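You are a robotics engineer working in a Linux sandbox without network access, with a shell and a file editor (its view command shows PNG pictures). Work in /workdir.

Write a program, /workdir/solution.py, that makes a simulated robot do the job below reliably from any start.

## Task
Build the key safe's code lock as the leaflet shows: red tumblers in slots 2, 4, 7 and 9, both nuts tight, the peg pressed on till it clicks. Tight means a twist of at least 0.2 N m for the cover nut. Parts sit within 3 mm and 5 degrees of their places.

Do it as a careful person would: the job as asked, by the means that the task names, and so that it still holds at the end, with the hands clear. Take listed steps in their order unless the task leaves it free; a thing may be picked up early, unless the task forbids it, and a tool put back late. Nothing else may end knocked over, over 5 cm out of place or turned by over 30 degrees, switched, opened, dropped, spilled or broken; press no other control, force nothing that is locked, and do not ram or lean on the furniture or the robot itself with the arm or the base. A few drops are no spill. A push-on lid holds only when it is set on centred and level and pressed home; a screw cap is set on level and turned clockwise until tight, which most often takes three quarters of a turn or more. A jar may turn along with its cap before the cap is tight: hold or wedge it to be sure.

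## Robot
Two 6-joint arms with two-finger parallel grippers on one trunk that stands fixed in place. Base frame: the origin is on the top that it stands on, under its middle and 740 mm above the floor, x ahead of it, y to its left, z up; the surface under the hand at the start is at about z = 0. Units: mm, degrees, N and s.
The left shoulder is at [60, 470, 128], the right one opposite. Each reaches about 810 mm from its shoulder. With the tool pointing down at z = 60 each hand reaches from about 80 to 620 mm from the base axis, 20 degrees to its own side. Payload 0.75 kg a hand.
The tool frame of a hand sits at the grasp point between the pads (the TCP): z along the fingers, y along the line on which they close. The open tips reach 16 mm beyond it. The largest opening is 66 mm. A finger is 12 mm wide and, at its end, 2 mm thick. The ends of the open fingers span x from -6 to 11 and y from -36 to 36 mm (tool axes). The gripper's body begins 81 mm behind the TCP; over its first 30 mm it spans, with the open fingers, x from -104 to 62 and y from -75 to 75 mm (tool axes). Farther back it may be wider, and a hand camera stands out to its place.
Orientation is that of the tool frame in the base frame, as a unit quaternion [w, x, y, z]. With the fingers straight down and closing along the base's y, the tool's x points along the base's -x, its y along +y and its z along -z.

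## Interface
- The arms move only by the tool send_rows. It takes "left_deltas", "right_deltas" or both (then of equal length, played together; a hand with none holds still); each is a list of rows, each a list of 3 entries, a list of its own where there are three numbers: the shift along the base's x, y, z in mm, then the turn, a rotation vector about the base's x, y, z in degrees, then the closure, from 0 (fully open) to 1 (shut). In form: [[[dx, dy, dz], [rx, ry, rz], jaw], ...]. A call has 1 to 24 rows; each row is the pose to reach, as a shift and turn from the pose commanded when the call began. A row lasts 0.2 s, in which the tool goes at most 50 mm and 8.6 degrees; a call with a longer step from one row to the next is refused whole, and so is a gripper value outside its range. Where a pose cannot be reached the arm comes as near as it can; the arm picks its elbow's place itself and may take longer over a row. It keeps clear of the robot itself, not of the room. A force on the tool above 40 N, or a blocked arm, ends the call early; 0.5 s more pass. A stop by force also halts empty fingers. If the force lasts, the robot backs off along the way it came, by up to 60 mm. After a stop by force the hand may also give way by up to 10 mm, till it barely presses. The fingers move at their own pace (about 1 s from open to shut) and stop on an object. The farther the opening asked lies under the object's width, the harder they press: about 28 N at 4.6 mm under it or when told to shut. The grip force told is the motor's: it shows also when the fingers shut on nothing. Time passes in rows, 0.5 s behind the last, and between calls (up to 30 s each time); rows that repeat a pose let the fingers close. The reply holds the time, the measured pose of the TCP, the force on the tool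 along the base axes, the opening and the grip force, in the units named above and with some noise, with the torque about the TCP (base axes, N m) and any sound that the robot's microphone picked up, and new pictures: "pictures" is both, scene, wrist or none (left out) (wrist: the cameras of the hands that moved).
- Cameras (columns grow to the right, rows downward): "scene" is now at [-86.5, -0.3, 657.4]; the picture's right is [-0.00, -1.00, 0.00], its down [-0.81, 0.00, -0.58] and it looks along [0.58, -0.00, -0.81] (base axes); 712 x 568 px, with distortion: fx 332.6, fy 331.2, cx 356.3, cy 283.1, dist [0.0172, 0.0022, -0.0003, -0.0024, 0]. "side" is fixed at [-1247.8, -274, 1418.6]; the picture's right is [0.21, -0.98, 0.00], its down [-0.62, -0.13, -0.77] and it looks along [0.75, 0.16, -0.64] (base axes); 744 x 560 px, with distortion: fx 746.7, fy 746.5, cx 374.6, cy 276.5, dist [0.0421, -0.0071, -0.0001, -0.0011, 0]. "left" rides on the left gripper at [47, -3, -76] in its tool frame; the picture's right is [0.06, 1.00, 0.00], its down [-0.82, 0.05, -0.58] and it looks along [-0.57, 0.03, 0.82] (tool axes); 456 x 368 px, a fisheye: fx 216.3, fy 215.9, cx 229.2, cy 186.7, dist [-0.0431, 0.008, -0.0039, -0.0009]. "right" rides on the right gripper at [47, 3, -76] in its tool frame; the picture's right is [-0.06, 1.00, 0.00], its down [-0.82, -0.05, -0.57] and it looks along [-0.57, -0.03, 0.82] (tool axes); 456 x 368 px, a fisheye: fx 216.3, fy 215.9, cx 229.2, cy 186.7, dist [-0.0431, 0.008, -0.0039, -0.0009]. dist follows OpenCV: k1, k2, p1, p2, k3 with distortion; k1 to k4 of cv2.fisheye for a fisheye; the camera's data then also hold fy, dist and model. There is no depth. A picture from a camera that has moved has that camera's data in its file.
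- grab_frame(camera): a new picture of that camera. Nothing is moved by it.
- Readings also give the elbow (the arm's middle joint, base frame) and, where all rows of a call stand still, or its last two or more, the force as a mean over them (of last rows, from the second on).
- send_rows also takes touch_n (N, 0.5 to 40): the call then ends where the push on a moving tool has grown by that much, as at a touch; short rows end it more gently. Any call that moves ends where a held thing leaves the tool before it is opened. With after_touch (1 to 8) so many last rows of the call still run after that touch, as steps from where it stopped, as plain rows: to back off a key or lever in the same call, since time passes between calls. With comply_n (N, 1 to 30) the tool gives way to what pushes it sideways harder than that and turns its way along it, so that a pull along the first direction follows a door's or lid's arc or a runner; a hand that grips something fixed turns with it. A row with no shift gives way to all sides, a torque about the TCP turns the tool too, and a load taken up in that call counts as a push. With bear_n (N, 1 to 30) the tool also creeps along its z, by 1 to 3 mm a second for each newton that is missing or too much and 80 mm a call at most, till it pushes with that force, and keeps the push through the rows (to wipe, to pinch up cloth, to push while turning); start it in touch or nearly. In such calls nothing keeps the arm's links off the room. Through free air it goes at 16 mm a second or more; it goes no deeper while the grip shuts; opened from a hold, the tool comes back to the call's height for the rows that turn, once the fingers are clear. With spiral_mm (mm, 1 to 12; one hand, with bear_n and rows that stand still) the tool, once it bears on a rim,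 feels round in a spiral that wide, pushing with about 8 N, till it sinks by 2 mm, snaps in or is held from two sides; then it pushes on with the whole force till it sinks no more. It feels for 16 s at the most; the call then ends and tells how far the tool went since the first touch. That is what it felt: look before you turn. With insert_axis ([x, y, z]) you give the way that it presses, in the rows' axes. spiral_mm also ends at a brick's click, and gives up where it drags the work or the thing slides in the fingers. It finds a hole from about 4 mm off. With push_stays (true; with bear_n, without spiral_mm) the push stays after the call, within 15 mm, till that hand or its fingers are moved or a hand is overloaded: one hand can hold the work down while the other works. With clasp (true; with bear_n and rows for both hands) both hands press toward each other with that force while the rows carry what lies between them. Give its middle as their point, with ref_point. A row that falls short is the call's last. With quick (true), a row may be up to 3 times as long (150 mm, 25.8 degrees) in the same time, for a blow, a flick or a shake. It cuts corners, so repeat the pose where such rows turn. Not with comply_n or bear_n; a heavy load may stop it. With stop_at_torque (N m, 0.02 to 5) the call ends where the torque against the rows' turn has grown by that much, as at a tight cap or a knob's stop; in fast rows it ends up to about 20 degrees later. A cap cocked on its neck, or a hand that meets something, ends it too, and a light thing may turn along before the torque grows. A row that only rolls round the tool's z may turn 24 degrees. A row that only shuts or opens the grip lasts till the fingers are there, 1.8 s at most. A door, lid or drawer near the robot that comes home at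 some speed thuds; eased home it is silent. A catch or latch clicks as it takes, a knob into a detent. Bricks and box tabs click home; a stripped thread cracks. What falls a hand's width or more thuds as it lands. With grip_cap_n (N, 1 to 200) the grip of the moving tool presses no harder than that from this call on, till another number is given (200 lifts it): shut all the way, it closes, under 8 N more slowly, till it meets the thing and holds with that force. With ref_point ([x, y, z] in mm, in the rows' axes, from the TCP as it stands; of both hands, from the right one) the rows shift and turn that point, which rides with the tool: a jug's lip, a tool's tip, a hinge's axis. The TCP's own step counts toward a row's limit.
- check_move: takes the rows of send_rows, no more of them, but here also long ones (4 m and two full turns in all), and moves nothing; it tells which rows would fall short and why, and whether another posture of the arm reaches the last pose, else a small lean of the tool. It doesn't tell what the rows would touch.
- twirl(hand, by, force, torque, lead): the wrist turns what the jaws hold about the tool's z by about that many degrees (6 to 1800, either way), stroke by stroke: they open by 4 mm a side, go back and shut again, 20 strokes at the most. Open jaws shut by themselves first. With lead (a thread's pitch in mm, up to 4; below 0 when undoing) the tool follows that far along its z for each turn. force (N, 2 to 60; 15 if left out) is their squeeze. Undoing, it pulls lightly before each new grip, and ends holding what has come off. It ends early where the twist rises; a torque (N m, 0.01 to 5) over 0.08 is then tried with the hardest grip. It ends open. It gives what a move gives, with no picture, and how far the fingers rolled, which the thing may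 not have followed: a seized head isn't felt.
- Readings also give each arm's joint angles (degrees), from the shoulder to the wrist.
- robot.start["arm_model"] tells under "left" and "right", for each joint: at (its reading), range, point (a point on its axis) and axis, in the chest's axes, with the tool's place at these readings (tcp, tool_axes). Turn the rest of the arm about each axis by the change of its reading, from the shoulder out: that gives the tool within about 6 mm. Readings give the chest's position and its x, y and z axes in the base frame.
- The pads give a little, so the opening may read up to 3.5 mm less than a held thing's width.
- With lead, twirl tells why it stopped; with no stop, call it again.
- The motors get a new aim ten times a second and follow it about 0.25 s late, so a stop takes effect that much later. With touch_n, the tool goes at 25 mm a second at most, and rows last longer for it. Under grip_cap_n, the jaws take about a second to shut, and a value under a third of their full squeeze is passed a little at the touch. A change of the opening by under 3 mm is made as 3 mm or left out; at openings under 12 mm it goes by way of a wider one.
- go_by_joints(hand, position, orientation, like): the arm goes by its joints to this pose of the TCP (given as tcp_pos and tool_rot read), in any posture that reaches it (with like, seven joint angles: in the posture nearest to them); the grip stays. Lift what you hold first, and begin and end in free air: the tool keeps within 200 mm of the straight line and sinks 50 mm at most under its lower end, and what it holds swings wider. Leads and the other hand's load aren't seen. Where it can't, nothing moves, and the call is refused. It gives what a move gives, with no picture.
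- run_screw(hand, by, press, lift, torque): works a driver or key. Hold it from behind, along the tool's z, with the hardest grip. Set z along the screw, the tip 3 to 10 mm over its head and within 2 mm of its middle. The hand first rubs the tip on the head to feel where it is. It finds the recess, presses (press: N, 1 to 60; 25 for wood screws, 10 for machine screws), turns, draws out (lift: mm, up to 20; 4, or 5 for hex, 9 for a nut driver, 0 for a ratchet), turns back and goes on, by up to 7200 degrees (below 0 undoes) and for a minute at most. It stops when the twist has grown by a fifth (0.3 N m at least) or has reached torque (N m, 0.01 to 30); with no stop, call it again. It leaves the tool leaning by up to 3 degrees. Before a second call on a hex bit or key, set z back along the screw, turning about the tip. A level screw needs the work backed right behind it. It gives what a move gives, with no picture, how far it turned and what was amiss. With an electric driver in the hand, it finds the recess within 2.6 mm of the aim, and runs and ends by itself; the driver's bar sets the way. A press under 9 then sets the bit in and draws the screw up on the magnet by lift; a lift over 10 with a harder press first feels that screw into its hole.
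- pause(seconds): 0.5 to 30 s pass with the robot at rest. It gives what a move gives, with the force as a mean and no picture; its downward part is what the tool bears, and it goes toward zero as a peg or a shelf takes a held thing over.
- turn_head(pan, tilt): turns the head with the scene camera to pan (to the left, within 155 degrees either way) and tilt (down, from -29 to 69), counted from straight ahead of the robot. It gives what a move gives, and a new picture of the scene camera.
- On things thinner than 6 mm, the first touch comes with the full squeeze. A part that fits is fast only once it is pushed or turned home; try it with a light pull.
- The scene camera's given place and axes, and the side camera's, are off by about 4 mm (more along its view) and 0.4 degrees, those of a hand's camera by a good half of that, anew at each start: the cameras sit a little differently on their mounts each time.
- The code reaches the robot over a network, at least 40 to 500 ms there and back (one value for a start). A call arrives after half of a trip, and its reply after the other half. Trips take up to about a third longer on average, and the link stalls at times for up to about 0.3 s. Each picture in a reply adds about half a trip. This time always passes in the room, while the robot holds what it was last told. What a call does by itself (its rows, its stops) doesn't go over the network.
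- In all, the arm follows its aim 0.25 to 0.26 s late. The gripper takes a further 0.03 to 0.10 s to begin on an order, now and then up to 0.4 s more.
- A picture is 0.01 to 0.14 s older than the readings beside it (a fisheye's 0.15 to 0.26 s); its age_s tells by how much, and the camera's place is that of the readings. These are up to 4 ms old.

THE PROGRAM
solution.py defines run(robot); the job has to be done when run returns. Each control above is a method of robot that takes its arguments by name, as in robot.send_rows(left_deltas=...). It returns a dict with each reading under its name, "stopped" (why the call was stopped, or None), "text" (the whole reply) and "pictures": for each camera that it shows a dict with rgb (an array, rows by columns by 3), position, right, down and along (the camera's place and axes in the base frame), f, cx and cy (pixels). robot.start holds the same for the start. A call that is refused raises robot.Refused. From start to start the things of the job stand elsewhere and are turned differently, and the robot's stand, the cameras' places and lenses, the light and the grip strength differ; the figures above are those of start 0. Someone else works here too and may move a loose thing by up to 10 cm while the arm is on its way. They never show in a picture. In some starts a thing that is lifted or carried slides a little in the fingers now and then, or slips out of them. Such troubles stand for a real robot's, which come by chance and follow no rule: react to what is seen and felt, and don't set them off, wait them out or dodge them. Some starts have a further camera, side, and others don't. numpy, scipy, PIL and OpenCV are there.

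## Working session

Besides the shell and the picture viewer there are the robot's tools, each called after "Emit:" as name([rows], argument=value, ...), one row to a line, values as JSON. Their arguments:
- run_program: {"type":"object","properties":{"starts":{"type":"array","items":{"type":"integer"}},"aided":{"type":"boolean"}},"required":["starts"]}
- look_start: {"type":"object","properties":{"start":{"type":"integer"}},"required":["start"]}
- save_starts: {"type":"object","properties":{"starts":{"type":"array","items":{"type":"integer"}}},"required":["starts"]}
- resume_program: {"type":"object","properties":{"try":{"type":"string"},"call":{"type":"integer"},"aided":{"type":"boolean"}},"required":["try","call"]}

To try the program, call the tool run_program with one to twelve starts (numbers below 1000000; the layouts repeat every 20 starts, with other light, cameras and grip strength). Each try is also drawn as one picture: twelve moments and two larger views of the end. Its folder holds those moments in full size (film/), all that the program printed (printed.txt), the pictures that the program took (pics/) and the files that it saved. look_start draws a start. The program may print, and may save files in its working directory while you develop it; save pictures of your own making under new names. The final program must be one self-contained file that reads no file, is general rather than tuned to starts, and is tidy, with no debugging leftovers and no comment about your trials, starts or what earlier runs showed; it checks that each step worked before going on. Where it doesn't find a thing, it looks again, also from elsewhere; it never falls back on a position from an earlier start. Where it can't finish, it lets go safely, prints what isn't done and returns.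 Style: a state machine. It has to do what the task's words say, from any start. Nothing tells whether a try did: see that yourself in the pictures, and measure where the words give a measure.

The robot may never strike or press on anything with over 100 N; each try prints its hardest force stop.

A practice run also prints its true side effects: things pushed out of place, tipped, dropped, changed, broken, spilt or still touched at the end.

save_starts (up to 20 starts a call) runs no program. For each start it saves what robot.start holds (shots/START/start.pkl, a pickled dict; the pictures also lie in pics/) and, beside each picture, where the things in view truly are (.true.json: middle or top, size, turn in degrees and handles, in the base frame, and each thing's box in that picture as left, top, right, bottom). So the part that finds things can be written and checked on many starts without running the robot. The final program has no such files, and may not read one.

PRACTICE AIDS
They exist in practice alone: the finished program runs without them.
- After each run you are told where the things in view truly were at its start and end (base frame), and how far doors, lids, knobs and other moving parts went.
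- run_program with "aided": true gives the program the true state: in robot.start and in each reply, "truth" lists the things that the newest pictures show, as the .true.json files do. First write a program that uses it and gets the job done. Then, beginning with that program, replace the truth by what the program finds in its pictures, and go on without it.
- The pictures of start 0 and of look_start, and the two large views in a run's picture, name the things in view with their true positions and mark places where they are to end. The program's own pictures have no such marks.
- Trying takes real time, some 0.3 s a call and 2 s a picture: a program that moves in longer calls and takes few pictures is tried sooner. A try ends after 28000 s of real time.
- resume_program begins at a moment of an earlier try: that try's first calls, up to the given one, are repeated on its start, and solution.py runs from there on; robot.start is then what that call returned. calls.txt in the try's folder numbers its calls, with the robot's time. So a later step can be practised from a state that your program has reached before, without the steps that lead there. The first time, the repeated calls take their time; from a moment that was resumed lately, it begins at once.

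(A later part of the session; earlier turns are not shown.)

```bash
cd /workdir && cat src/40_parts.py
```

```text
# ---------------------------------------------------------------- the parts

def chamfered(half, inset=0.0, length=0.0):
    """Corners of a block whose top and bottom ends taper."""
    x, y, z = half
    signs = grid((1, -1), (1, -1), (1, -1))
    return np.vstack([signs * (x, y, z - length), signs * (x - inset, y - inset, z)])


def lathe(*profile):
    """Corners of a turned shape, from pairs of radius and height."""
    return carry(turn(Z, np.arange(0, 360, 15)), [(radius, 0, height) for radius, height in profile]).reshape(-1, 3)


@dataclass
class Pinch:
    """Two opposite faces to grip, across y of the frame, with their half size and the spots (x, z) for the pads."""
    frame: np.ndarray
    width: float
    face: tuple
    spots: np.ndarray
    cost: float = 0.0


def all_round(width, heights):
    return [Pinch(turn(Z, spin), width, (99, 99), grid([0], heights)) for spin in range(0, 180, 15)]


@dataclass(eq=False)
class Kind:
    """A sort of part. Its frame is in the middle of its bounding box, with z up as it is built in.

    rests holds the ways it can lie, in groups by the number of quarter turns that bring it upright.
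    """
    name: str
    colour: str
    pieces: list
    rests: list
    pinches: list
    round: bool = False
    reversible: bool = True
    bore: float = 0.0

    def __post_init__(self):
        self.corners = np.vstack(self.pieces)
        self.half = self.corners.max(0)
        self.boxes = [Box(shift(*(p.max(0) + p.min(0)) / 2), np.ptp(p, axis=0) / 2) for p in self.pieces]
        self.symmetries = turn(Z, np.arange(0, 360, 15 if self.round else 180 if self.reversible else 360))
        if self.reversible:
            self.symmetries = np.vstack([self.symmetries, self.symmetries @ turn(X, 180)])


@dataclass(eq=False)
class Part:
    kind: Kind
    pose: np.ndarray
    score: float = 0.0
    exact: bool = False
    seated: bool = False

    @property
    def centre(self):
        return self.pose[:3, 3]


UPRIGHT, ON_SIDE, ON_END, INVERTED = np.eye(4), turn(X, 90), turn(Y, 90), turn(X, 180)
TUMBLER = ([chamfered((7, 4, 14), 1.3, 2.5)], [[UPRIGHT], [ON_SIDE, ON_END]],
           [Pinch(UPRIGHT, 8, (7, 11.5), grid((-3, 0, 3), (-7, 0, 7))),
            Pinch(turn(Z, 90), 14, (4, 11.5), grid((-3.5, -2, 0, 2, 3.5), (-7, 0, 7))),
            Pinch(ON_SIDE, 28, (6, 3), grid((-2, 0, 2), (-2, 0, 2)), 2)])
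RED, BLUE = Kind("red tumbler", "red", *TUMBLER), Kind("blue tumbler", "blue", *TUMBLER)
SLIDE = Kind("slide", "yellow", [chamfered((49.7, 5.7, 11.7))], [[UPRIGHT], [ON_END], [ON_SIDE]],
             [Pinch(UPRIGHT, 12, (50, 10), grid((-20, 0, 20), (-6, 0, 6))),
              Pinch(ON_SIDE, 24, (49, 5), grid((-20, 0, 20), (-2, 0, 2)))])
SPRING = Kind("spring", "steel", [lathe((7, -13), (7, 13))], [[UPRIGHT], [ON_SIDE]],
              all_round(14, (-8, -4, 0, 4, 8)), round=True, bore=5.2)
NUT = Kind("nut", "yellow", [lathe((13.2, -2.5), (13.2, 6.5)), lathe((8, -6.5), (8, -2.5))],
           [[UPRIGHT], [ON_SIDE], [INVERTED]], all_round(26, (1,)), round=True, reversible=False, bore=3.1)
PEG = Kind("peg", "yellow", [lathe((9, -13), (9, -0.8)), lathe((5.2, -1), (5.2, 10)), lathe((7.9, 9.6), (7.9, 13))],
           [[UPRIGHT], [turn(X, 94)], [INVERTED]], all_round(18, (-6,)), round=True, reversible=False)
COVER = Kind("cover", "black",
             [chamfered((45, 98, 2)) - (0, 0, 11), chamfered((16, 22, 6)) - (0, 0, 3), lathe((3.5, 3), (3.5, 13))],
             [[UPRIGHT]], [Pinch(UPRIGHT, 44, (16, 9), grid([0], [-2.5])),
                           Pinch(turn(Z, 90), 32, (22, 9), grid([0], [-2.5]), 3)], reversible=False)
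KINDS = [COVER, SLIDE, NUT, PEG, RED, BLUE, SPRING]


# ---------------------------------------------------------------- finding the parts

GREYS = ("steel", "black")
MAT_GRID = grid(range(-105, 200, 8), range(-340, 341, 8), [MAT_TOP])


def tints(rgb):
    """For each colour, a contrast that is about zero or less on table, mat, wood and metal."""
    red, green, blue = np.moveaxis(rgb, -1, 0)
    return {"red": red - 1.7 * green + 0.7 * blue, "blue": blue - green,
            "yellow": green - blue - 1.4 * np.maximum(red - green, 0)}


def glare(view, yellow):
    """The blown-out patches that are edged with yellow, and so are brass."""
    green = view.rgb[..., 1]
    count, labels = cv2.connectedComponents((green > max(0.9 * green.max(), 190)).astype(np.uint8))
    around = (cv2.dilate(labels.astype(np.float32), disc(7)).astype(int) * (labels == 0)).ravel()
    share = np.bincount(around, yellow.ravel(), count) / np.bincount(around, minlength=count).clip(1)
    return (share[labels] > 0.12) & (labels > 0)


def add_cues(view):
    """Gives a placed view, for each colour, a vote from -1 to 1 per pixel and an image for exact edges."""
    pixels = view.project(MAT_GRID)
    mat = sample(view.rgb, pixels)[sample(view.clear, pixels) > 0]
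    mat = np.vstack([mat[(mat[:, 1] > 1.2 * mat[:, 0]) & (mat[:, 1] > 25)], (80, 117, 110)])
    balance = (65, 100, 102) / np.median(mat / mat[:, 1:2], 0) / np.percentile(mat[:, 1], 75)
    rgb = view.rgb * balance.astype(np.float32)
    log = np.log(rgb + 4)
    chroma = tints(log)
    view.edges = {colour: tint - 0.2 * rgb[..., 1] for colour, tint in tints(rgb).items()}
    chroma["yellow"][glare(view, chroma["yellow"] > 0.35)] = 0.7
    chroma["yellow"] = cv2.morphologyEx(chroma["yellow"], cv2.MORPH_CLOSE, disc(5 if view.fisheye else 1))
    brass = 0.5 * rgb[..., 1] - 0.8 * rgb[..., 2]  # high also on walls that mirror the mat
    view.edges["yellow"] = np.where(chroma["yellow"] > 0.69, brass.clip(0), brass)
    view.votes = {colour: ((chroma[colour] - limit) / 0.1).clip(-1, 1)
                  for colour, limit in (("red", 0.2), ("blue", 0.17), ("yellow", 0.35))}
    view.votes["red"] = np.minimum(view.votes["red"], (log[..., 0] - log[..., 2]) / 0.1).clip(-1, 1)
    grey = np.minimum((log[..., 0] - log[..., 1] + 0.3) / 0.06, (0.2 - np.abs(chroma["blue"])) / 0.06)
    grey = np.minimum(grey, -view.votes["red"]).clip(-1, 1)
    size = 7 if view.fisheye else 3
    light = log[..., 1]
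    view.edges["bore"] = rgb[..., 0]
    groove = np.minimum((cv2.morphologyEx(light, cv2.MORPH_CLOSE, disc(5 * size)) - light - 0.4) / 0.1, grey)
    if not view.fisheye:
        speck = grey - cv2.dilate(cv2.morphologyEx(grey, cv2.MORPH_OPEN, disc(13)), disc(3)) - 1
        groove = np.maximum(groove, speck)
    steel = np.minimum(cv2.dilate(groove, disc(size)), cv2.morphologyEx(grey, cv2.MORPH_CLOSE, disc(size)))
    view.votes["steel"] = cv2.morphologyEx(steel, cv2.MORPH_OPEN, disc(size)).clip(-1, 1)
    view.votes["black"] = np.minimum(grey, (4.65 - light) / 0.1).clip(-1, 1)
    for colour in GREYS:
        view.edges[colour] = 15 * cv2.GaussianBlur(view.votes[colour], (0, 0), 1)
    for votes in view.votes.values():
        votes *= view.clear
    return view


def outline(view, kind, pose, count=48):
    """Points on the part's outline as the camera sees it: in its own frame, as pixels, and their normals."""
    eye = carry(inv(pose), view.pose[:3, 3])[0]
    ahead = unit(-eye)
    across = np.linalg.svd(ahead[None])[2][1:] * norm(eye)

    def flat(points):
        return ((points - eye) @ across.T / np.maximum((points - eye) @ ahead, 1)[:, None]).astype(np.float32)

    pieces = kind.pieces
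    if kind is SLIDE:  # a face that is seen at a grazing angle is a mirror and does not show as brass
        facing = np.abs(unit(eye - np.sign(eye) * kind.half * np.eye(3))).diagonal() * (np.abs(eye) > kind.half)
        pieces = [kind.corners[((kind.corners * eye > 0) & (facing >= min(0.25, facing.max()))).any(1)]]
    rings = [piece[cv2.convexHull(flat(piece), returnPoints=False)[:, 0]] for piece in pieces]
    lengths = [np.r_[0, np.cumsum(norm(flat(np.roll(ring, -1, 0)) - flat(ring), axis=1))] for ring in rings]
    spacing = min(max(length[-1] for length in lengths) / count, 4 if kind is COVER else 1.8)
    rows = []
    for ring, length in zip(rings, lengths):
        places = np.arange(spacing / 2, length[-1], spacing)
        index = np.searchsorted(length, places) - 1
        sides = np.roll(ring, -1, 0)[index] - ring[index]
        points = ring[index] + sides * ((places - length[index]) / np.diff(length)[index])[:, None]
        others = [flat(other) for other in rings if other is not ring]
        free = [all(cv2.pointPolygonTest(other, point, True) < -0.7 for other in others)
                for point in flat(points).tolist()]
        rows.append(np.hstack([points, unit(sides), unit(points - ring.mean(0))])[free])
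    points, tangents, outwards = np.split(np.vstack(rows), 3, 1)
    pixels, normals, _ = edge_normals(view, points, tangents, outwards, inv(pose) @ view.pose)
    return points, pixels, normals


def bore_rim(view, kind, pose):
    """The same for the mouth of the part's bore, if that faces the camera."""
    camera = inv(pose) @ view.pose
    around = lathe((1, 0))[:24 if kind.bore and abs(unit(camera[:3, 3])[2]) > 0.5 else 0]
    points = kind.bore * around + (0, 0, np.copysign(kind.half[2], camera[2, 3]))
    return points, *edge_normals(view, points, np.cross(around, [0, 0, 1]), -around, camera)[:2]


def refine(views, kind, pose, boxes, freedom, reaches=(4, 2, 2)):
    """Fits the outline in all views. The rows of freedom are the ways in which the pose may be off.

    Gives the pose and the share of the outline that lies on edges.
    """
    x, met, seen, whole = np.zeros(7), 0, 0, 0
    prior = np.diag(np.r_[np.zeros(6), 8.0])
    prior[:6, :6] = inv(freedom.T @ freedom) / 2
    for stage, reach in enumerate(reaches):
        matches, seen, whole = [], 0, 0
        for view, trace in itertools.product(views, (outline, bore_rim)):
            points, pixels, normals = trace(view, kind, nudge(pose, x))
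            shown = sample(view.clear, pixels) > 0
            shown &= ~hidden(view.pose[:3, 3], carry(nudge(pose, x), points), boxes, 0.3)
            seen, whole = seen + shown.sum(), whole + len(shown)
            votes = view.votes[kind.colour]
            image = view.edges[kind.colour] if stage >= len(reaches) - 2 else 15 * votes
            image = view.edges["bore"] if trace is bore_rim else image
            found, strength = seek_edges(image, pixels[shown], normals[shown], reach)
            inside = sample(votes, found - (2.5 if view.fisheye else 1.2) * normals[shown])
            good = (strength > 1.5) & ((inside > -0.5) | (trace is bore_rim))
            matches.append((view, points[shown][good], found[good], normals[shown][good]))

        def residuals(x):
            trial, blur = nudge(pose, x), x[6]
            return blur + np.concatenate([np.sum((view.project(carry(trial, points)) - found) * normals, 1)
                                          for view, points, found, normals in matches])

        x = solve(residuals, x, prior, reach / 3)[0]
        x[6] = np.clip(x[6], -0.6, 0.6)
        met = np.sum(np.exp(-residuals(x) ** 2 / 2))
    return nudge(pose, x), met / max(seen, 0.2 * whole)


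def rested(kind, rotation, point, height):
    """The pose in which the part, so turned, rests at that place on a surface of that height."""
    return shift(point[0], point[1], height - carry(rotation, kind.corners)[:, 2].min()) @ rotation


def paint(image, view, pieces, pose, origin=(0, 0)):
    for piece in pieces:
        pixels = np.round((view.project(carry(pose, piece)) - origin) * 16).astype(np.int32)
        cv2.fillConvexPoly(image, cv2.convexHull(pixels), 1, cv2.LINE_8, 4)
    return image


def postures(kind, leaning):
    """The turns in which a part may be found, in one group for each way of resting or leaning."""
    rests = sum(kind.rests, [])
    if leaning:
        rests = [turn(X, tilt) @ turn(Z, spin) for tilt in range(0, 91 if kind.reversible else 181, 30)
                 for spin in ([0] if kind.round or tilt == 0 else range(0, 180, 45))]
    step = 30 if leaning else 6 if kind.half.max() > 30 else 15
    span = 90 if kind is COVER or kind.reversible and not leaning else 180
    return [turn(Z, [0] if kind.round and tilt_of(rest) < 1 else range(-span, span, step)) @ rest for rest in rests]


RESTING, PROPPED, LEANING = (np.diag(spread) for spread in (
    (6, 6, 0.2, 0.3, 0.3, 20), (6, 6, 4, 1.5, 1.5, 20), (6, 6, 6, 20, 20, 20)))


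def match(bench, views, votes, kind, point, leaning):
    """The part of that kind which fits best near the point, and the votes that it covers in square mm."""
    steps = np.arange(-18, 18.1, 1.5) * (2.5 if kind is COVER else 1)
    places = grid(point[0] + steps, point[1] + steps, range(-12, 25, 3) if leaning else [6 if kind is COVER else 0])
    places[:, 2] = (places[:, 2] + bench.support_height(places)).clip(0)
    support, close = bench.support_height(point)[0], views[0].fisheye

    def best_place(rotation):
        pose, covered = rested(kind, rotation, point, support), 0
        centres = places + (0, 0, pose[2, 3] - support)
        for view, image in zip(views, votes):
            scale = view.focal[0] / norm(view.pose[:3, 3] - point)
            size, reach = int(1.3 * norm(kind.half) * scale) + 2, int(1.7 * steps[-1] * scale) + 2
            middle = view.project(pose[:3, 3])
            shape = paint(np.zeros((2 * size + 1,) * 2, np.float32), view, kind.pieces, pose, middle - size)
            window = cv2.getRectSubPix(image, (2 * (size + reach) + 1,) * 2, middle.tolist())
            response = cv2.matchTemplate(window, shape, cv2.TM_CCORR) / float(scale ** 2 * len(views))
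            covered += sample(response, view.project(centres) - middle + reach)
        return covered.max(), shift(*centres[covered.argmax()]) @ rotation

    def best_of(guesses, count):
        return sorted(guesses, key=lambda guess: -guess[0])[:count]

    groups = [[UPRIGHT]] if kind is SPRING and close else postures(kind, leaning)
    guesses = [guess for group in groups for guess in best_of(map(best_place, group), 2)]
    freedom = LEANING if leaning else PROPPED if kind is COVER and close else RESTING
    fits = []
    for covered, pose in best_of(guesses, 12 if close else 1):
        pose, score = refine(views, kind, pose, bench.boxes(), freedom, (7, 4, 3, 2, 2) if close else (2, 2))
        corners = carry(pose, kind.corners)
        afloat, sunk = distances(bench.boxes(), corners).min(), -distances(BOARD_BOXES[:2], corners).min()
        if leaning:
            score -= 0.1 * max(afloat - 2, sunk - 2.5, 0)
        fits.append((Part(kind, pose, score, close and score > 0.5), covered))
    return max(fits, key=lambda fit: fit[0].score)


def find_parts(bench, views, within, kinds):
    """Adds to the bench the parts of these kinds that show at places for which within() holds."""
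    for colour in dict.fromkeys(kind.colour for kind in kinds):
        votes = [view.votes[colour].copy() for view in views]
        open_pixels = [(image > 0).astype(np.uint8) for image in votes]

        def explain(pieces, pose):
            for view, image, pixels in zip(views, votes, open_pixels):
                shape = paint(np.zeros_like(pixels), view, pieces, pose)
                image[shape > 0] = 0
                pixels[cv2.dilate(shape, disc(7 if view.fisheye else 3)) > 0] = 0

        for part in bench.parts:
            if part.kind.colour == colour or colour == "steel":
                explain(part.kind.pieces, part.pose)
        if colour in GREYS:
            for box in bench.fixtures()[2:]:
                explain([chamfered(box.half)], box.pose)
        for view, pixels in zip(views, open_pixels):
            for _ in range(20):
                _, labels, stats, middles = cv2.connectedComponentsWithStats(pixels)
                middles = np.nan_to_num(middles)
                points = view.hit(middles, bench.support_height(view.hit(middles, 25)) + 10)
                areas = stats[:, cv2.CC_STAT_AREA] * (norm(points - view.pose[:3, 3], axis=1) / view.focal[0]) ** 2
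                areas *= within(points) & (np.arange(len(areas)) > 0)
                blob = areas.argmax()
                if areas[blob] < (4000 if colour == "black" else 60 if view.fisheye else 30):
                    break
                sorts = [kind for kind in kinds if kind.colour == colour and (kind is not SLIDE or areas[blob] > 400)]
                best = None
                for leaning in (False, True)[:1 + (view.fisheye and colour not in GREYS)] if sorts else ():
                    fits = [match(bench, views, votes, kind, points[blob], leaning) for kind in sorts]
                    part, covered = max(fits, key=lambda fit: fit[1] * (fit[0].score + 0.3))
                    if covered > 0 and within(part.centre[None]) and part.score > (best.score + 0.15 if best else 0.25):
                        best = part
                    if part.score > 0.7:
                        break
                before = pixels[labels == blob].sum()
                if best:
                    bench.parts.append(best)
                    explain(best.kind.pieces, best.pose)
                if pixels[labels == blob].sum() > 0.85 * before:
                    pixels[labels == blob] = 0




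COIL_PITCH, COIL_RADIUS, COILS_SEEN = 3.6, 6.2, 0.43


def coil_wave(places, to_eye):
    """The stripes of the coils as a complex wave, as they show through these places of the spring's frame."""
    to_eye = to_eye / norm(to_eye[:2])
    nearest = places - np.outer(places[:, :2] @ to_eye[:2], to_eye)
    depth = np.sqrt(np.maximum(COIL_RADIUS ** 2 - np.sum(nearest[:, :2] ** 2, 1), 0))
    x, y, z = (nearest + np.outer(depth, to_eye)).T
    weight = depth ** 3 * (SPRING.half[2] - np.abs(z)).clip(0, 1)
    return weight / weight.sum() * np.exp(1j * (2 * np.pi * z / COIL_PITCH - np.arctan2(y, x)))


def find_coils(bench, views, point, radius, pitch=0.8):
    """Seeks the spring lying on its side, which shows by its stripes on any ground. Gives pose and score."""
    steps, window = (pitch * np.arange(-count, count + 1) for count in (int(radius / pitch) + 25, 25))
    places, offsets = point + grid(steps, steps, [0]), grid(window, window, [0])
    places[:, 2] = bench.support_height(places if radius > 10 else point) + SPRING.half[0]
    turns = turn(Z, np.arange(0, 180, 10 if radius > 10 else 4)) @ ON_SIDE
    scores = np.zeros((len(turns), len(places)))
    for view in views:
        pixels = view.project(places).reshape(len(steps), -1, 2)
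        light = sample(np.log(view.rgb[..., 1] + 20), pixels)
        light = (light - cv2.GaussianBlur(light, (0, 0), 1.2)) * sample(view.clear, pixels)
        for score, rotation in zip(scores, turns[:, :3, :3]):
            wave = coil_wave(offsets @ rotation, (view.pose[:3, 3] - point) @ rotation).reshape(len(window), -1)
            stripes = np.hypot(cv2.filter2D(light, -1, wave.real), cv2.filter2D(light, -1, wave.imag))
            score += (stripes / np.sqrt(cv2.filter2D(light ** 2, -1, np.abs(wave)) / 2 + 2e-4)).ravel() / len(views)
    scores[:, norm((places - point)[:, :2], axis=1) > radius] = 0
    i, j = np.unravel_index(scores.argmax(), scores.shape)
    return find_coils(bench, views, places[j], 8) if radius > 10 else (shift(*places[j]) @ turns[i], scores[i, j])
```

```bash
cd /workdir && cat src/50_arm.py src/60_plan.py
```

```text
# ---------------------------------------------------------------- the arms

UPPER_ARM, FOREARM, WRIST_TO_TCP = np.array([59.55, 0.0, 300.0]), 300.0, 199.75
JOINT_LIMITS = np.array([[-150, -60, -72, -150, 10, -165], [150, 66, 81, 150, 120, 165]])
STIFFNESS = np.array([0.75, 4.6, 3.96, 0.18, 0.65, 0.18])  # N m per degree
DROOP = np.diag([0, 0.78, 0.62, 0.57, 0.42, 0])  # degrees per unit of gravity load
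DROOP[1, 2], DROOP[1, 4], DROOP[2, 4] = 0.77, 0.2, 0.25
FULL_OPENING = 66.0
TIP, PAD = np.array([4.3, 0.0, 16.0]), np.array([3.8, 0.0, 12.5])
DOWN = turn(Y, 180)


def chain(shoulder, q):
    """The frames of upper arm, forearm, wrist and tool in the base frame."""
    q = np.moveaxis(q, -1, 0)
    upper = shift(*shoulder) @ turn(Z, q[0]) @ turn(Y, q[1])
    fore = upper @ shift(*UPPER_ARM) @ turn(Y, q[2])
    wrist = fore @ shift(FOREARM) @ turn(X, q[3]) @ turn(Y, q[4])
    return upper, fore, wrist, wrist @ turn(X, q[5]) @ shift(WRIST_TO_TCP) @ turn(Y, 90)


def inverse_chain(shoulder, tool):
    """The joint angles for tool poses in the base frame; out of reach, the elbow comes out straight."""
    wrist = tool[..., :3, 3] - WRIST_TO_TCP * tool[..., :3, 2] - shoulder
    out, up, reach, upper = np.hypot(wrist[..., 0], wrist[..., 1]), wrist[..., 2], norm(wrist, axis=-1), norm(UPPER_ARM)
    cosine = (upper ** 2 + reach ** 2 - FOREARM ** 2) / (2 * upper * reach)
    rise = np.arctan2(up, out) + np.arccos(np.clip(cosine, -1, 1))
    waist = np.degrees(np.arctan2(wrist[..., 1], wrist[..., 0]))
    lean = np.degrees(np.arctan2(UPPER_ARM[2], UPPER_ARM[0]) - rise)
    slope = -np.degrees(np.arctan2(up - upper * np.sin(rise), out - upper * np.cos(rise)))
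    m = turn(Y, -slope) @ turn(Z, -waist) @ tool @ turn(Y, -90)
    hand = np.degrees([np.arctan2(m[..., 1, 0], -m[..., 2, 0]), np.arccos(m[..., 0, 0].clip(-1, 1)),
                       np.arctan2(m[..., 0, 1], m[..., 0, 2])])
    return np.stack([waist, lean, slope - lean, *hand], -1)


def strain(q):
    """How awkward a posture is: infinite beyond the joints' ranges, high near a straight elbow or wrist."""
    within = ((q > JOINT_LIMITS[0]) & (q < JOINT_LIMITS[1])).all(-1)
    cost = (np.maximum(-45 - q[..., 2], 0) / 20) ** 2 + (np.maximum(35 - q[..., 4], 0) / 20) ** 2
    return np.where(within, cost + (q[..., 3] / 110) ** 2 + (q[..., 5] / 300) ** 2, np.inf)


def both_fingers(points, opening):
    """Points given on the finger at +y, measured from its pad, for both fingers in the tool frame."""
    points = np.asarray(points) + (0, opening / 2, 0)
    return np.stack([points, points * (1, -1, 1)])


FINGER_EDGES = (((-0.8, 0, 15.2), (-26.4, 7.05, -55), (1, 1, 0), 0.04, 0.6, 24),
                ((9.4, 0.16, 15.2), (20.2, 24.7, -40), (0, -1, 0), 0.06, 0.6, 20),
                ((-0.8, 0, 15.2), (9.4, 0, 15.2), (0, 0, -1), 0.2, 0.8, 8))
FINGER_PIECES = (((-0.6, 0, 16), (9.3, 0, 16), (9.3, 2.4, 16), (21, 24, -40), (21, 5, -40), (-24, 6, -58),
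                  (-22, 30, -58)),
                 ((27, 5, -46), (27, 30, -46), (34, 7, -58), (34, 36, -58), (30, 7, -78), (30, 60, -78),
                  (-22, 7, -78), (-22, 60, -78), (-22, 6, -55)))


def find_mount(view, opening):
    """Corrects the camera's pose in the tool frame by the outline of the open fingers."""
    rows = [(np.add(a, t * np.subtract(b, a)), unit(np.subtract(b, a)), inward)
            for a, b, inward, first, last, count in FINGER_EDGES for t in np.linspace(first, last, count)]
    points, tangents, inwards = (both_fingers(column, width).reshape(-1, 3)
                                 for column, width in zip(zip(*rows), (opening, 0, 0)))
    light = np.sqrt(np.minimum(view.rgb.max(2), 150))
    normals = edge_normals(view, points, tangents, inwards)[1]
    shifts = grid(*[range(-8, 9)] * 3)
    pixels = view.project(points - shifts[:, None])
    contrast = sample(light, pixels - 3 * normals) - 1.5 * sample(light, pixels + 3 * normals)
    x = np.r_[shifts[contrast.mean(1).argmax()], 0, 0, 0]
    for reach in (6, 4, 2, 2):
        pixels, normals, _ = edge_normals(view, points, tangents, inwards, nudge(view.pose, x))
        found, strength = seek_edges(light if reach > 2 else view.rgb.mean(2) / 10, pixels, normals, reach)
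        normals *= (strength > 0.25)[:, None]
        x = solve(lambda x: np.sum((view.project(points, nudge(view.pose, x)) - found) * normals, 1),
                  x, np.diag([0.1, 0.1, 0.1, 200, 200, 200]), reach / 4)[0]
    return nudge(view.pose, x)


class Arm:
    """One arm: learns how its true pose differs from its readings, and how its joints trail a command."""

    OFFSET, PLAY, SAG, BASE, TOOL = (slice(i, i + 6) for i in range(0, 30, 6))
    PLAY_SPREAD = np.array([0.05, 0.05, 0.06, 0.1, 0.1, 0.15])
    BOARD_CREEP = np.array([0.05, 0.05, 0, 0, 0, 0.005])

    def __init__(self, robot, side, base):
        self.robot, self.side, self.base = robot, side, base
        self.sign = 1 if side == "left" else -1
        self.shoulder = np.array([60.0, 470.0 * self.sign, 128.0])
        self.parking = np.array([-8.0 * self.sign, -8, 10, 0, 88, -8 * self.sign])
        self.error = np.zeros(30)
        self.spread = np.diag(np.r_[0.9, 0.7, 0.8, 2.2, 2, 2, self.PLAY_SPREAD, 0, 0.3, 0.4, 0.3, 0.3, 0,
                                    4, 4, 0.5, 0.15, 0.15, 0.4, 0.4, 0.4, 0.4, 0.2, 0.2, 0.2] ** 2)
        self.trail = np.c_[np.zeros(6), [0.24, 0.55, 0.43, 0.06, 0.03, 0.3]]
        self.trail_spread = np.tile(np.diag([0.15, 0.08]) ** 2, (6, 1, 1))
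        self.q, self.command, self.jaw, self.clicked = None, None, 0.0, False
        self.read(robot.start)
        view = View(self.picture)
        view.pose = inv(chain(self.shoulder, self.q)[3]) @ view.pose
        self.mount = find_mount(view, self.opening)

    def read(self, reply):
        reading = shift(*reply[self.side + "_tcp_pos"])
        reading[:3, :3] = Rotation.from_quat(np.roll(reply[self.side + "_tool_rot"], -1)).as_matrix()
        q = inverse_chain(self.shoulder, reading)
        if self.q is not None:
            keep = np.ones(30)
            keep[self.PLAY] = np.exp(-np.abs(q - self.q).mean() / 10 - 0.08)
            self.error *= keep
            self.spread *= np.outer(keep, keep)
            self.spread[self.PLAY, self.PLAY] += np.diag((1 - keep[self.PLAY] ** 2) * self.PLAY_SPREAD ** 2)
        self.q, self.reply, self.opening = q, reply, reply[self.side + "_opening"]
        self.picture = (reply.get("pictures") or {}).get(self.side)
        self.clicked |= bool(re.search("heard:.*(snap|click)", reply.get("text", "")))

    def gravity_load(self, q):
        upper, fore, wrist, tool = chain(self.shoulder, q)
        load = np.zeros(np.shape(q))
        load[..., 1], load[..., 2] = -upper[..., 2, 0], fore[..., 2, 2]
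        moment = np.cross(tool[..., :3, 2], [0, 0, -1])
        load[..., 3], load[..., 4] = np.sum(moment * fore[..., :3, 0], -1), np.sum(moment * wrist[..., :3, 1], -1)
        return load

    def deviation(self, q, error):
        """How far the joints truly stand from their readings."""
        return error[self.OFFSET] + error[self.PLAY] + error[self.SAG] * self.gravity_load(q)

    def frames(self, q=None, error=None):
        q, error = self.q if q is None else q, self.error if error is None else error
        base = nudge(self.base, error[self.BASE])
        *links, tool = (base @ frame for frame in chain(self.shoulder, q + self.deviation(q, error)))
        return *links, tool @ twist(error[self.TOOL])

    def tool(self, q=None, error=None):
        return self.frames(q, error)[3]

    def joints(self, tool):
        """The readings at which the tool truly has these poses."""
        in_base = inv(nudge(self.base, self.error[self.BASE])) @ tool @ inv(twist(self.error[self.TOOL]))
        q = inverse_chain(self.shoulder, in_base)
        return q - self.deviation(q, self.error)

    def look(self, bench):
        """A picture of the hand camera; what it shows of the bench corrects the arm's model."""
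        view = View(self.picture or self.robot.grab_frame(camera=self.side)["pictures"][self.side])
        self.picture = None
        for piece in FINGER_PIECES:
            for finger in both_fingers(piece, self.opening):
                between = (finger + finger[:, None]).reshape(-1, 3) / 2
                cv2.fillConvexPoly(view.clear, cv2.convexHull(view.project(between, self.mount).astype(np.int32)), 0)
        view.clear = cv2.erode(view.clear, np.ones((7, 7)), borderValue=0)
        view.pose = self.tool() @ self.mount
        jacobian = np.array([gap(view.pose, self.tool(error=self.error + step) @ self.mount)
                             for step in np.eye(30) * 0.01]).T * 100
        self.spread[self.BASE, self.BASE] += np.diag(self.BOARD_CREEP ** 2)
        cross = self.spread @ jacobian.T
        covariance = jacobian @ cross
        information = bench.register(view, covariance, lost=np.trace(covariance[3:, 3:]) > 2)
        if information is not None:
            for _ in range(2):
                self.error += cross @ np.linalg.solve(covariance, gap(self.tool() @ self.mount, view.pose))
            self.spread -= cross @ np.linalg.solve(np.eye(6) + information @ covariance, information) @ cross.T
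            self.spread = (self.spread + self.spread.T) / 2
        return add_cues(view)

    def lead(self, q, heading):
        """The command that brings the joints to q against gravity and friction."""
        return q - self.gravity_load(q) @ DROOP.T + self.trail[:, 0] + heading * self.trail[:, 1]

    def learn_trail(self, heading, travel):
        miss = self.command - self.lead(self.q, heading)
        for j in range(6):
            self.trail_spread[j, 0, 0] += 5e-5 + 2e-4 * travel[:3].mean()
            if abs(heading[j]) > 0.9 and travel[j] > 0.4:
                row = np.array([1, heading[j]])
                cross = self.trail_spread[j] @ row
                gain = cross / (row @ cross + 0.2 ** 2)
                self.trail[j] += gain * miss[j].clip(-0.6, 0.6)
                self.trail_spread[j] -= np.outer(gain, cross)

    def take_command(self):
        """Commands the present pose outright, so that rows can count from a pose that is known."""
        command = self.lead(self.q, 0)
        pose = chain(self.shoulder, command)[3]
        self.read(self.robot.go_by_joints(
            hand=self.side, position=pose[:3, 3].tolist(), like=list(self.reply[self.side + "_joint angles"]),
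            orientation=np.roll(Rotation.from_matrix(pose[:3, :3]).as_quat(), 1).tolist()))
        self.command = self.q if self.reply["stopped"] else command

    def send(self, steps, picture=False, **options):
        """Sends rows. Tells whether they ran to their end; only a stop at a torque is no setback."""
        rows = [[step[:3].tolist(), step[3:].tolist(), self.jaw] for step in steps]
        if picture:
            options["pictures"] = "wrist"
        command, self.command = self.command, None
        self.read(self.robot.send_rows(**{self.side + "_deltas": rows}, **options))
        stopped = self.reply["stopped"]
        if not stopped and "out of reach" not in self.reply["text"]:
            self.command = command
        if stopped and "torque" not in stopped:
            raise Setback(stopped)
        return not stopped

    def rows_for(self, start, end):
        """How many rows the even way between two sets of joint angles takes."""
        poses = chain(self.shoulder, np.linspace(start, end, 13))[3]
        turned = Rotation.from_matrix((inv(poses[:-1]) @ poses[1:])[:, :3, :3]).magnitude()
        return 12 * max(norm(np.diff(poses[:, :3, 3], axis=0), axis=1).max() / 46, np.degrees(turned.max()) / 8)

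    def play(self, commands, picture=False, **options):
        if self.command is None:
            self.take_command()
        poses = [chain(self.shoulder, self.command)[3]]
        for start, end in zip([self.command, *commands], commands):
            poses.extend(chain(self.shoulder, np.linspace(start, end, int(self.rows_for(start, end)) + 2)[1:])[3])
        poses += [poses[-1]] * picture
        self.command = commands[-1]
        for first in range(0, len(poses) - 1, 24):
            steps = [gap(poses[first], pose) for pose in poses[first + 1:first + 25]]
            self.send(steps, picture and first + 25 >= len(poses), **options)

    def drive(self, path, picture=False):
        """Goes through joint targets, one to a row where they lie close. Gives the joints' last headings."""
        path = np.atleast_2d(path)
        heading = np.tanh(np.diff(np.vstack([self.q, path]), axis=0) / 0.04)
        self.play(self.lead(path, heading), picture)
        return heading[-1]

    def move(self, path, picture=False):
        """Drives through free air and eases into the goal."""
        path, before = np.vstack([self.q, path]), self.q
        rows = self.rows_for(*path[-2:])
        easing = [path[-1] + (path[-2] - path[-1]) * left / rows for left in (0.5, 0.1) if rows > 2.5 * left]
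        heading = self.drive([*path[1:-1], *easing, path[-1]], picture)
        if self.command is not None:
            self.learn_trail(heading, np.abs(self.q - before))

    def line(self, goal, step=12.0):
        """Joint targets along the straight line to a tool pose."""
        start = self.tool()
        way = gap(start, goal)
        count = int(max(norm(way[:3]) / step, norm(way[3:]) / 6)) + 1
        path = self.joints(np.array([nudge(start, way * (i + 1) / count) for i in range(count)]))
        return np.unwrap(np.vstack([self.q, path]), period=360, axis=0)[1:].clip(*JOINT_LIMITS * 1.04)

    def push(self, newtons, picture=False):
        """Presses down on what the tool touches."""
        lever = (self.tool(self.q + np.eye(6) * 0.01)[:, 2, 3] - self.tool()[2, 3]) / np.radians(0.01) / 1000
        deflection = -newtons * lever / STIFFNESS
        self.play([self.lead(self.q, np.tanh(deflection / 0.2)) + deflection], picture)

    def roll(self, angle, pace=22.0, **options):
        """Turns the last joint alone to that angle. Tells whether it got there."""
        if self.command is None:
            self.take_command()
        way = angle - self.command[5]
        axis = np.r_[0, 0, 0, chain(self.shoulder, self.command)[3][:3, 2]]
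        self.command = np.r_[self.command[:5], angle]
        calls = int(abs(way) / pace / 23) + 1
        steps = np.linspace(0, way / calls, int(abs(way) / calls / pace) + 2)[1:, None] * axis
        return all(self.send(steps, **options) for _ in range(calls))

    def twisting(self):
        """The torque with which the upright hand turns clockwise, its own friction included."""
        first = self.reply[self.side + "_moment"][2]
        self.read(self.robot.pause(seconds=0.5))
        return (first + self.reply[self.side + "_moment"][2]) / 2

    def set_opening(self, opening):
        """The opening for the rows to come."""
        self.jaw = float(np.clip(1 - opening / FULL_OPENING, 0, 1))

    def grip(self, opening, picture=False):
        self.set_opening(opening)
        self.send(np.zeros((1 + picture, 6)), picture)


# ---------------------------------------------------------------- room to move

FINGER_BALLS = np.array([(x, y, 16 - depth, 0) for depth in (0, 3, 7, 12, 18, 25, 33, 42, 52)
                         for x in np.linspace(-0.8 - 0.37 * depth, 9.4 + 0.21 * depth, 3 + depth // 18)
                         for y in (0.06 * depth, 2.5 + 0.44 * depth)]
                        + [(x, y, z, 16) for x in (-9, 18) for y, z in ((20, -55), (20, -72), (45, -80))])
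HAND_BALLS = np.vstack([grid((-9, 19), np.linspace(-60, 60, 6), [-97], [20]), grid((-45, -80), [0], [-105], [30]),
                        grid([0], [0], (-135, -170, -200), [40]), (48, 0, -84, 22)])
FOREARM_BALLS = grid(np.linspace(0, 300, 7), [0], [0], [34])
SHOULDER_BALL = np.array([[0, 0, 300, 27.0]])
LEAFLET_FOOT, LEAFLET_LEAN = 228.0, 28.0
LOOSE_LAYER = block((0, 0), 2000, 2000, 45, -200)


def furniture(base, leaflet_foot=LEAFLET_FOOT):
    """The leaflet behind the board, and the robot's mast, its shoulders and the walls beside them."""
    leaflet = Box(shift(leaflet_foot) @ turn(Y, LEAFLET_LEAN) @ shift(80, 0, 170), np.array([80, 345, 170]))
    fixed = [block((0, 0), 50, 50, 30), block((0, 0), 26, 26, 700)]
    for side in (1, -1):
        fixed += [block((60, 470 * side), 95, 95, 25), block((60, 470 * side), 62, 62, 190),
                  block((0, 785 * side), 2000, 200, 2000)]
    return [leaflet, *moved(base, fixed)]


def clearances(arm, q, opening, boxes, load=None):
    """For each posture, how near the arm and the points of its load come to each box."""
    upper, fore, _, tool = arm.frames(np.atleast_2d(q))
    fingers = [np.c_[finger, FINGER_BALLS[:, 3]] for finger in both_fingers(FINGER_BALLS[:, :3], opening)]
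    hand = np.vstack([*fingers, HAND_BALLS] + ([] if load is None else [np.c_[load, np.zeros(len(load))]]))
    links = ((tool, hand), (fore, FOREARM_BALLS), (upper, SHOULDER_BALL))
    centres = np.concatenate([carry(frame, balls[:, :3]) for frame, balls in links], 1)
    radii = np.concatenate([balls[:, 3] for _, balls in links])
    low = centres[..., 2].min(0) - radii < 130
    result = np.full((len(centres), len(boxes)), 30.0)
    for i, box in enumerate(boxes):
        chosen = low | (box.half[2] > 50)
        if chosen.any():
            away = distances([box], centres[:, chosen].reshape(-1, 3)).reshape(len(centres), -1) - radii[chosen]
            result[:, i] = away.min(1)
    return result


def route(arm, goal, boxes, load=None):
    """Joint targets that lead to the goal and keep clear of the boxes."""
    boxes = boxes + [LOOSE_LAYER]
    opening = max(arm.opening, FULL_OPENING * (1 - arm.jaw))
    wanted = np.minimum(clearances(arm, [arm.q, goal], opening, boxes, load).min(0) - 1.5, 14)

    def raised(q, height):
        return arm.joints(shift(0, 0, height) @ arm.tool(q)).clip(*JOINT_LIMITS)

    def hub(y):
        return np.r_[arm.joints(shift(30, arm.sign * y, 190) @ DOWN)[:5], (arm.q[5] + goal[5]) / 2].clip(*JOINT_LIMITS)

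    heights = sorted(itertools.product((0, 40, 90), repeat=2), key=sum)
    ways = [([raised(arm.q, a)] if a else []) + middle + ([raised(goal, b)] if b else []) + [goal]
            for middle in ([], [hub(140)], [hub(280)]) for a, b in heights]
    spare = []
    for way in ways:
        postures = np.vstack([np.linspace(a, b, int(3 * arm.rows_for(a, b)) + 3) for a, b in zip([arm.q] + way, way)])
        spare.append((clearances(arm, postures, opening, boxes, load) - wanted).min())
        if spare[-1] >= 0:
            return way
    if max(spare) < -8:
        raise Setback("no free way for the arm")
    return ways[np.argmax(spare)]


def best_posture(arm, tools, costs, opening, boxes, margin):
    """The joint angles of the cheapest of these tool poses that is in reach and has room, or None."""
    q = arm.joints(tools)
    costs = costs + strain(q) + np.abs(q - arm.q)[:, 3:].sum(1) / 200
    order = np.argsort(costs)[:np.isfinite(costs).sum()]
    for first in range(0, len(order), 40):
        batch = order[first:first + 40]
        free = clearances(arm, q[batch], opening, boxes).min(1) > margin
        if free.any():
            return q[batch[free.argmax()]]
    return None


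def leaning_tools(tilts):
    """Tool turns that point down, or off that by the given angles toward all sides, with any roll."""
    side, tilt, roll = np.array([row for row in grid(range(0, 360, 30), tilts, range(0, 360, 30))
                                 if row[1] or not row[0]]).T
    return turn(Z, side) @ turn(Y, tilt) @ turn(Z, roll) @ DOWN


def viewpoint(arm, point, distance, boxes, earlier):
    """A posture from which the hand camera sees the point, and from another side than in the earlier views."""
    tools = shift(*point) @ leaning_tools((0, 15, 30, 45)) @ shift(6, 0, -distance)
    eyes = (tools @ arm.mount)[:, :3, 3]
    others = [box for box, away in zip(boxes, distances(boxes, point)[:, 0]) if away > 3]
    costs = (angle_between(eyes - point, [0, 0, 1]) / 15 - 2) ** 2 / 2
    costs += 3 * hidden(eyes, point[None], others, 2)
    for view in earlier:
        costs += (np.maximum(42 - angle_between(eyes - point, view.pose[:3, 3] - point), 0) / 10) ** 2
    return best_posture(arm, tools, costs, FULL_OPENING, boxes, 14)


# ---------------------------------------------------------------- how to take a part and where to put it

PAD_POINTS = grid(np.linspace(-0.5, 9, 5), [0], (9, 11, 13, 15))
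BACK_OFF = 32.0
SPOTS = grid((-85, 95, 125, 155), range(-300, 301, 40), [MAT_TOP + 15])


@dataclass(eq=False)
class Transfer:
    """One pick and place. grasp is the tool's pose in the part's frame, goal the part's pose at the end."""
    arm: Arm
    part: Part
    grasp: np.ndarray
    width: float
    opening: float
    cost: float
    goal: np.ndarray = None
    to_seat: bool = False


def backed_off(tools, distance=BACK_OFF):
    """Tool poses moved up, within the plane of the pads."""
    across = tools[..., :3, 1]
    up = unit((0, 0, 1) - across * across[..., 2:])
    return shift(*np.moveaxis(up * distance, -1, 0)) @ tools


def room_along(arm, tools, opening, boxes):
    """The room at the tool poses and above them. The ground may come nearer than other things."""
    q = arm.joints(np.concatenate([backed_off(tools, height) for height in (0, 14, BACK_OFF)]))
    room = clearances(arm, q, opening, boxes)
    room[:, [box in BOARD_BOXES[:2] for box in boxes]] += 1.5
    return room.min(1).reshape(3, -1).min(0)


def strain_along(arm, tools):
    low, high = arm.joints(tools), arm.joints(backed_off(tools, BACK_OFF + 8))
    return np.where(np.abs(high - low).max(-1) < 45, np.maximum(strain(low), strain(high)), np.inf)


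def picks(arm, part, boxes, margin):
    """The ways in which the arm can take the part where it lies."""
    found = []
    for pinch in part.kind.pinches:
        slope = abs((part.pose @ pinch.frame)[2, 1])
        if slope > (0.3 if part.kind.round else 0.72):
            continue
        x, z, pitch = np.array([(*spot, pitch) for spot in pinch.spots for pitch in range(0, 360, 10)]).T
        on_face = shift(x, 0, z) @ turn(Y, pitch)
        on_face = np.vstack([on_face, on_face @ turn(Z, 180)]) @ shift(*-PAD)
        touching = (np.abs(carry(on_face, PAD_POINTS)[..., ::2]) < pinch.face).all(-1).mean(-1)
        grasps = pinch.frame @ on_face
        tools = part.pose @ grasps
        costs = strain_along(arm, tools) + (tilt_of(tools) / 60) ** 2 + pinch.cost + 5 * slope ** 2
        costs += 4 * (1 - touching) ** 2 + np.tile(np.abs(x) + np.abs(z), 2) / 20
        chosen = np.flatnonzero(np.isfinite(costs) & (tools[:, 2, 2] < -0.45) & (touching > 0.4))
        for slack, extra in ((14, 0), (7, 1)):
            if len(chosen):
                room = room_along(arm, tools[chosen], pinch.width + slack, boxes)
                tight = 0.4 * np.maximum(5 - room, 0) + extra
                found += [Transfer(arm, part, grasps[i], pinch.width, pinch.width + slack, costs[i] + cost)
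                          for i, cost in zip(chosen[room > margin], tight[room > margin])]
                chosen = chosen[room < 3]
    return sorted(found, key=lambda pick: pick.cost)


def complete(options, goals, goal_costs, boxes, tilt_weight):
    """The cheapest of one arm's picks, with the one of the goals that it can be brought to; or None."""
    if not options or not len(goals):
        return None
    grasps = np.array([pick.grasp for pick in options])
    goal_of, pick_of = np.nonzero((goals[:, 2, :3] @ grasps[:, :3, 2].T < -0.3)
                                  & (np.abs(goals[:, 2, :3] @ grasps[:, :3, 1].T) < 0.1))
    tools = goals[goal_of] @ grasps[pick_of]
    costs = np.array([pick.cost for pick in options])[pick_of] + goal_costs[goal_of]
    costs += tilt_weight * (tilt_of(tools) / 45) ** 2 + strain_along(options[0].arm, tools)
    order = np.argsort(costs)[:np.isfinite(costs).sum()]
    misses = np.zeros(len(options))
    for i in order:
        pick = options[pick_of[i]]
        if misses[pick_of[i]] < 6 and misses.sum() < 600:
            if room_along(pick.arm, tools[i][None], pick.width + 8, boxes)[0] > 2.5:
                return replace(pick, goal=goals[goal_of[i]], cost=costs[i])
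            misses[pick_of[i]] += 1
    return None


def spots_for(part, rests, boxes):
    """Poses in which the part can be set down on a free piece of the mat, and what each costs."""
    room = distances([box for box in boxes if box not in BOARD_BOXES[:2]], SPOTS).min(0)
    goals, costs = [], []
    for rest in rests:
        spare = room - norm(carry(rest, part.kind.corners)[:, :2], axis=1).max()
        cost = (np.maximum(45 - spare, 0) / 20) ** 2 + np.abs(np.abs(SPOTS[:, 1]) - 60) / 200
        cost[(spare < 14) | (norm(SPOTS - part.centre, axis=1) < 30)] = np.inf
        turns = [turn(Z, yaw) @ rest @ symmetry for yaw in range(0, 360, 30) for symmetry in part.kind.symmetries]
        turns = np.unique(np.round(turns, 9) + 0.0, axis=0)
        for i in np.argsort(cost)[:min(8, np.isfinite(cost).sum())]:
            goals += list(rested(part.kind, rest, SPOTS[i], MAT_TOP) @ inv(rest) @ turns)
            costs += [cost[i]] * len(turns)
    return np.array(goals), np.array(costs)


def plan_transfer(arms, part, seat, boxes, margin):
    """Takes the part to its seat if that can be done; else to a free spot, as near to upright as can be."""
    options = [picks(arm, part, boxes, margin) for arm in arms]

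    def cheapest(goals, costs, tilt_weight):
        plans = [complete(ways, goals, costs, boxes, tilt_weight) for ways in options]
        return min(filter(None, plans), key=lambda plan: plan.cost, default=None)

    if not any(options):
        return None
    if seat is not None:
        plan = cheapest(seat @ part.kind.symmetries, np.zeros(len(part.kind.symmetries)), 1.5)
        if plan:
            return replace(plan, to_seat=True)
    for rests in part.kind.rests:
        plan = cheapest(*spots_for(part, rests, boxes), 0.7)
        if plan:
            return plan
    return None




def plan_set_down(transfer, boxes):
    """A free spot for the part that is in the fingers: resting on a face if that can be done, else as it hangs."""
    part, transfer = transfer.part, replace(transfer, to_seat=False)
    hanging = shift(*-part.centre) @ part.pose
    for rests in [*part.kind.rests, [hanging]]:
        plan = complete([transfer], *spots_for(part, rests, boxes), boxes, 0.7)
        if plan:
            return plan
    return replace(transfer, goal=rested(part.kind, hanging, SPOTS[distances(boxes[2:], SPOTS).min(0).argmax()], MAT_TOP))
```

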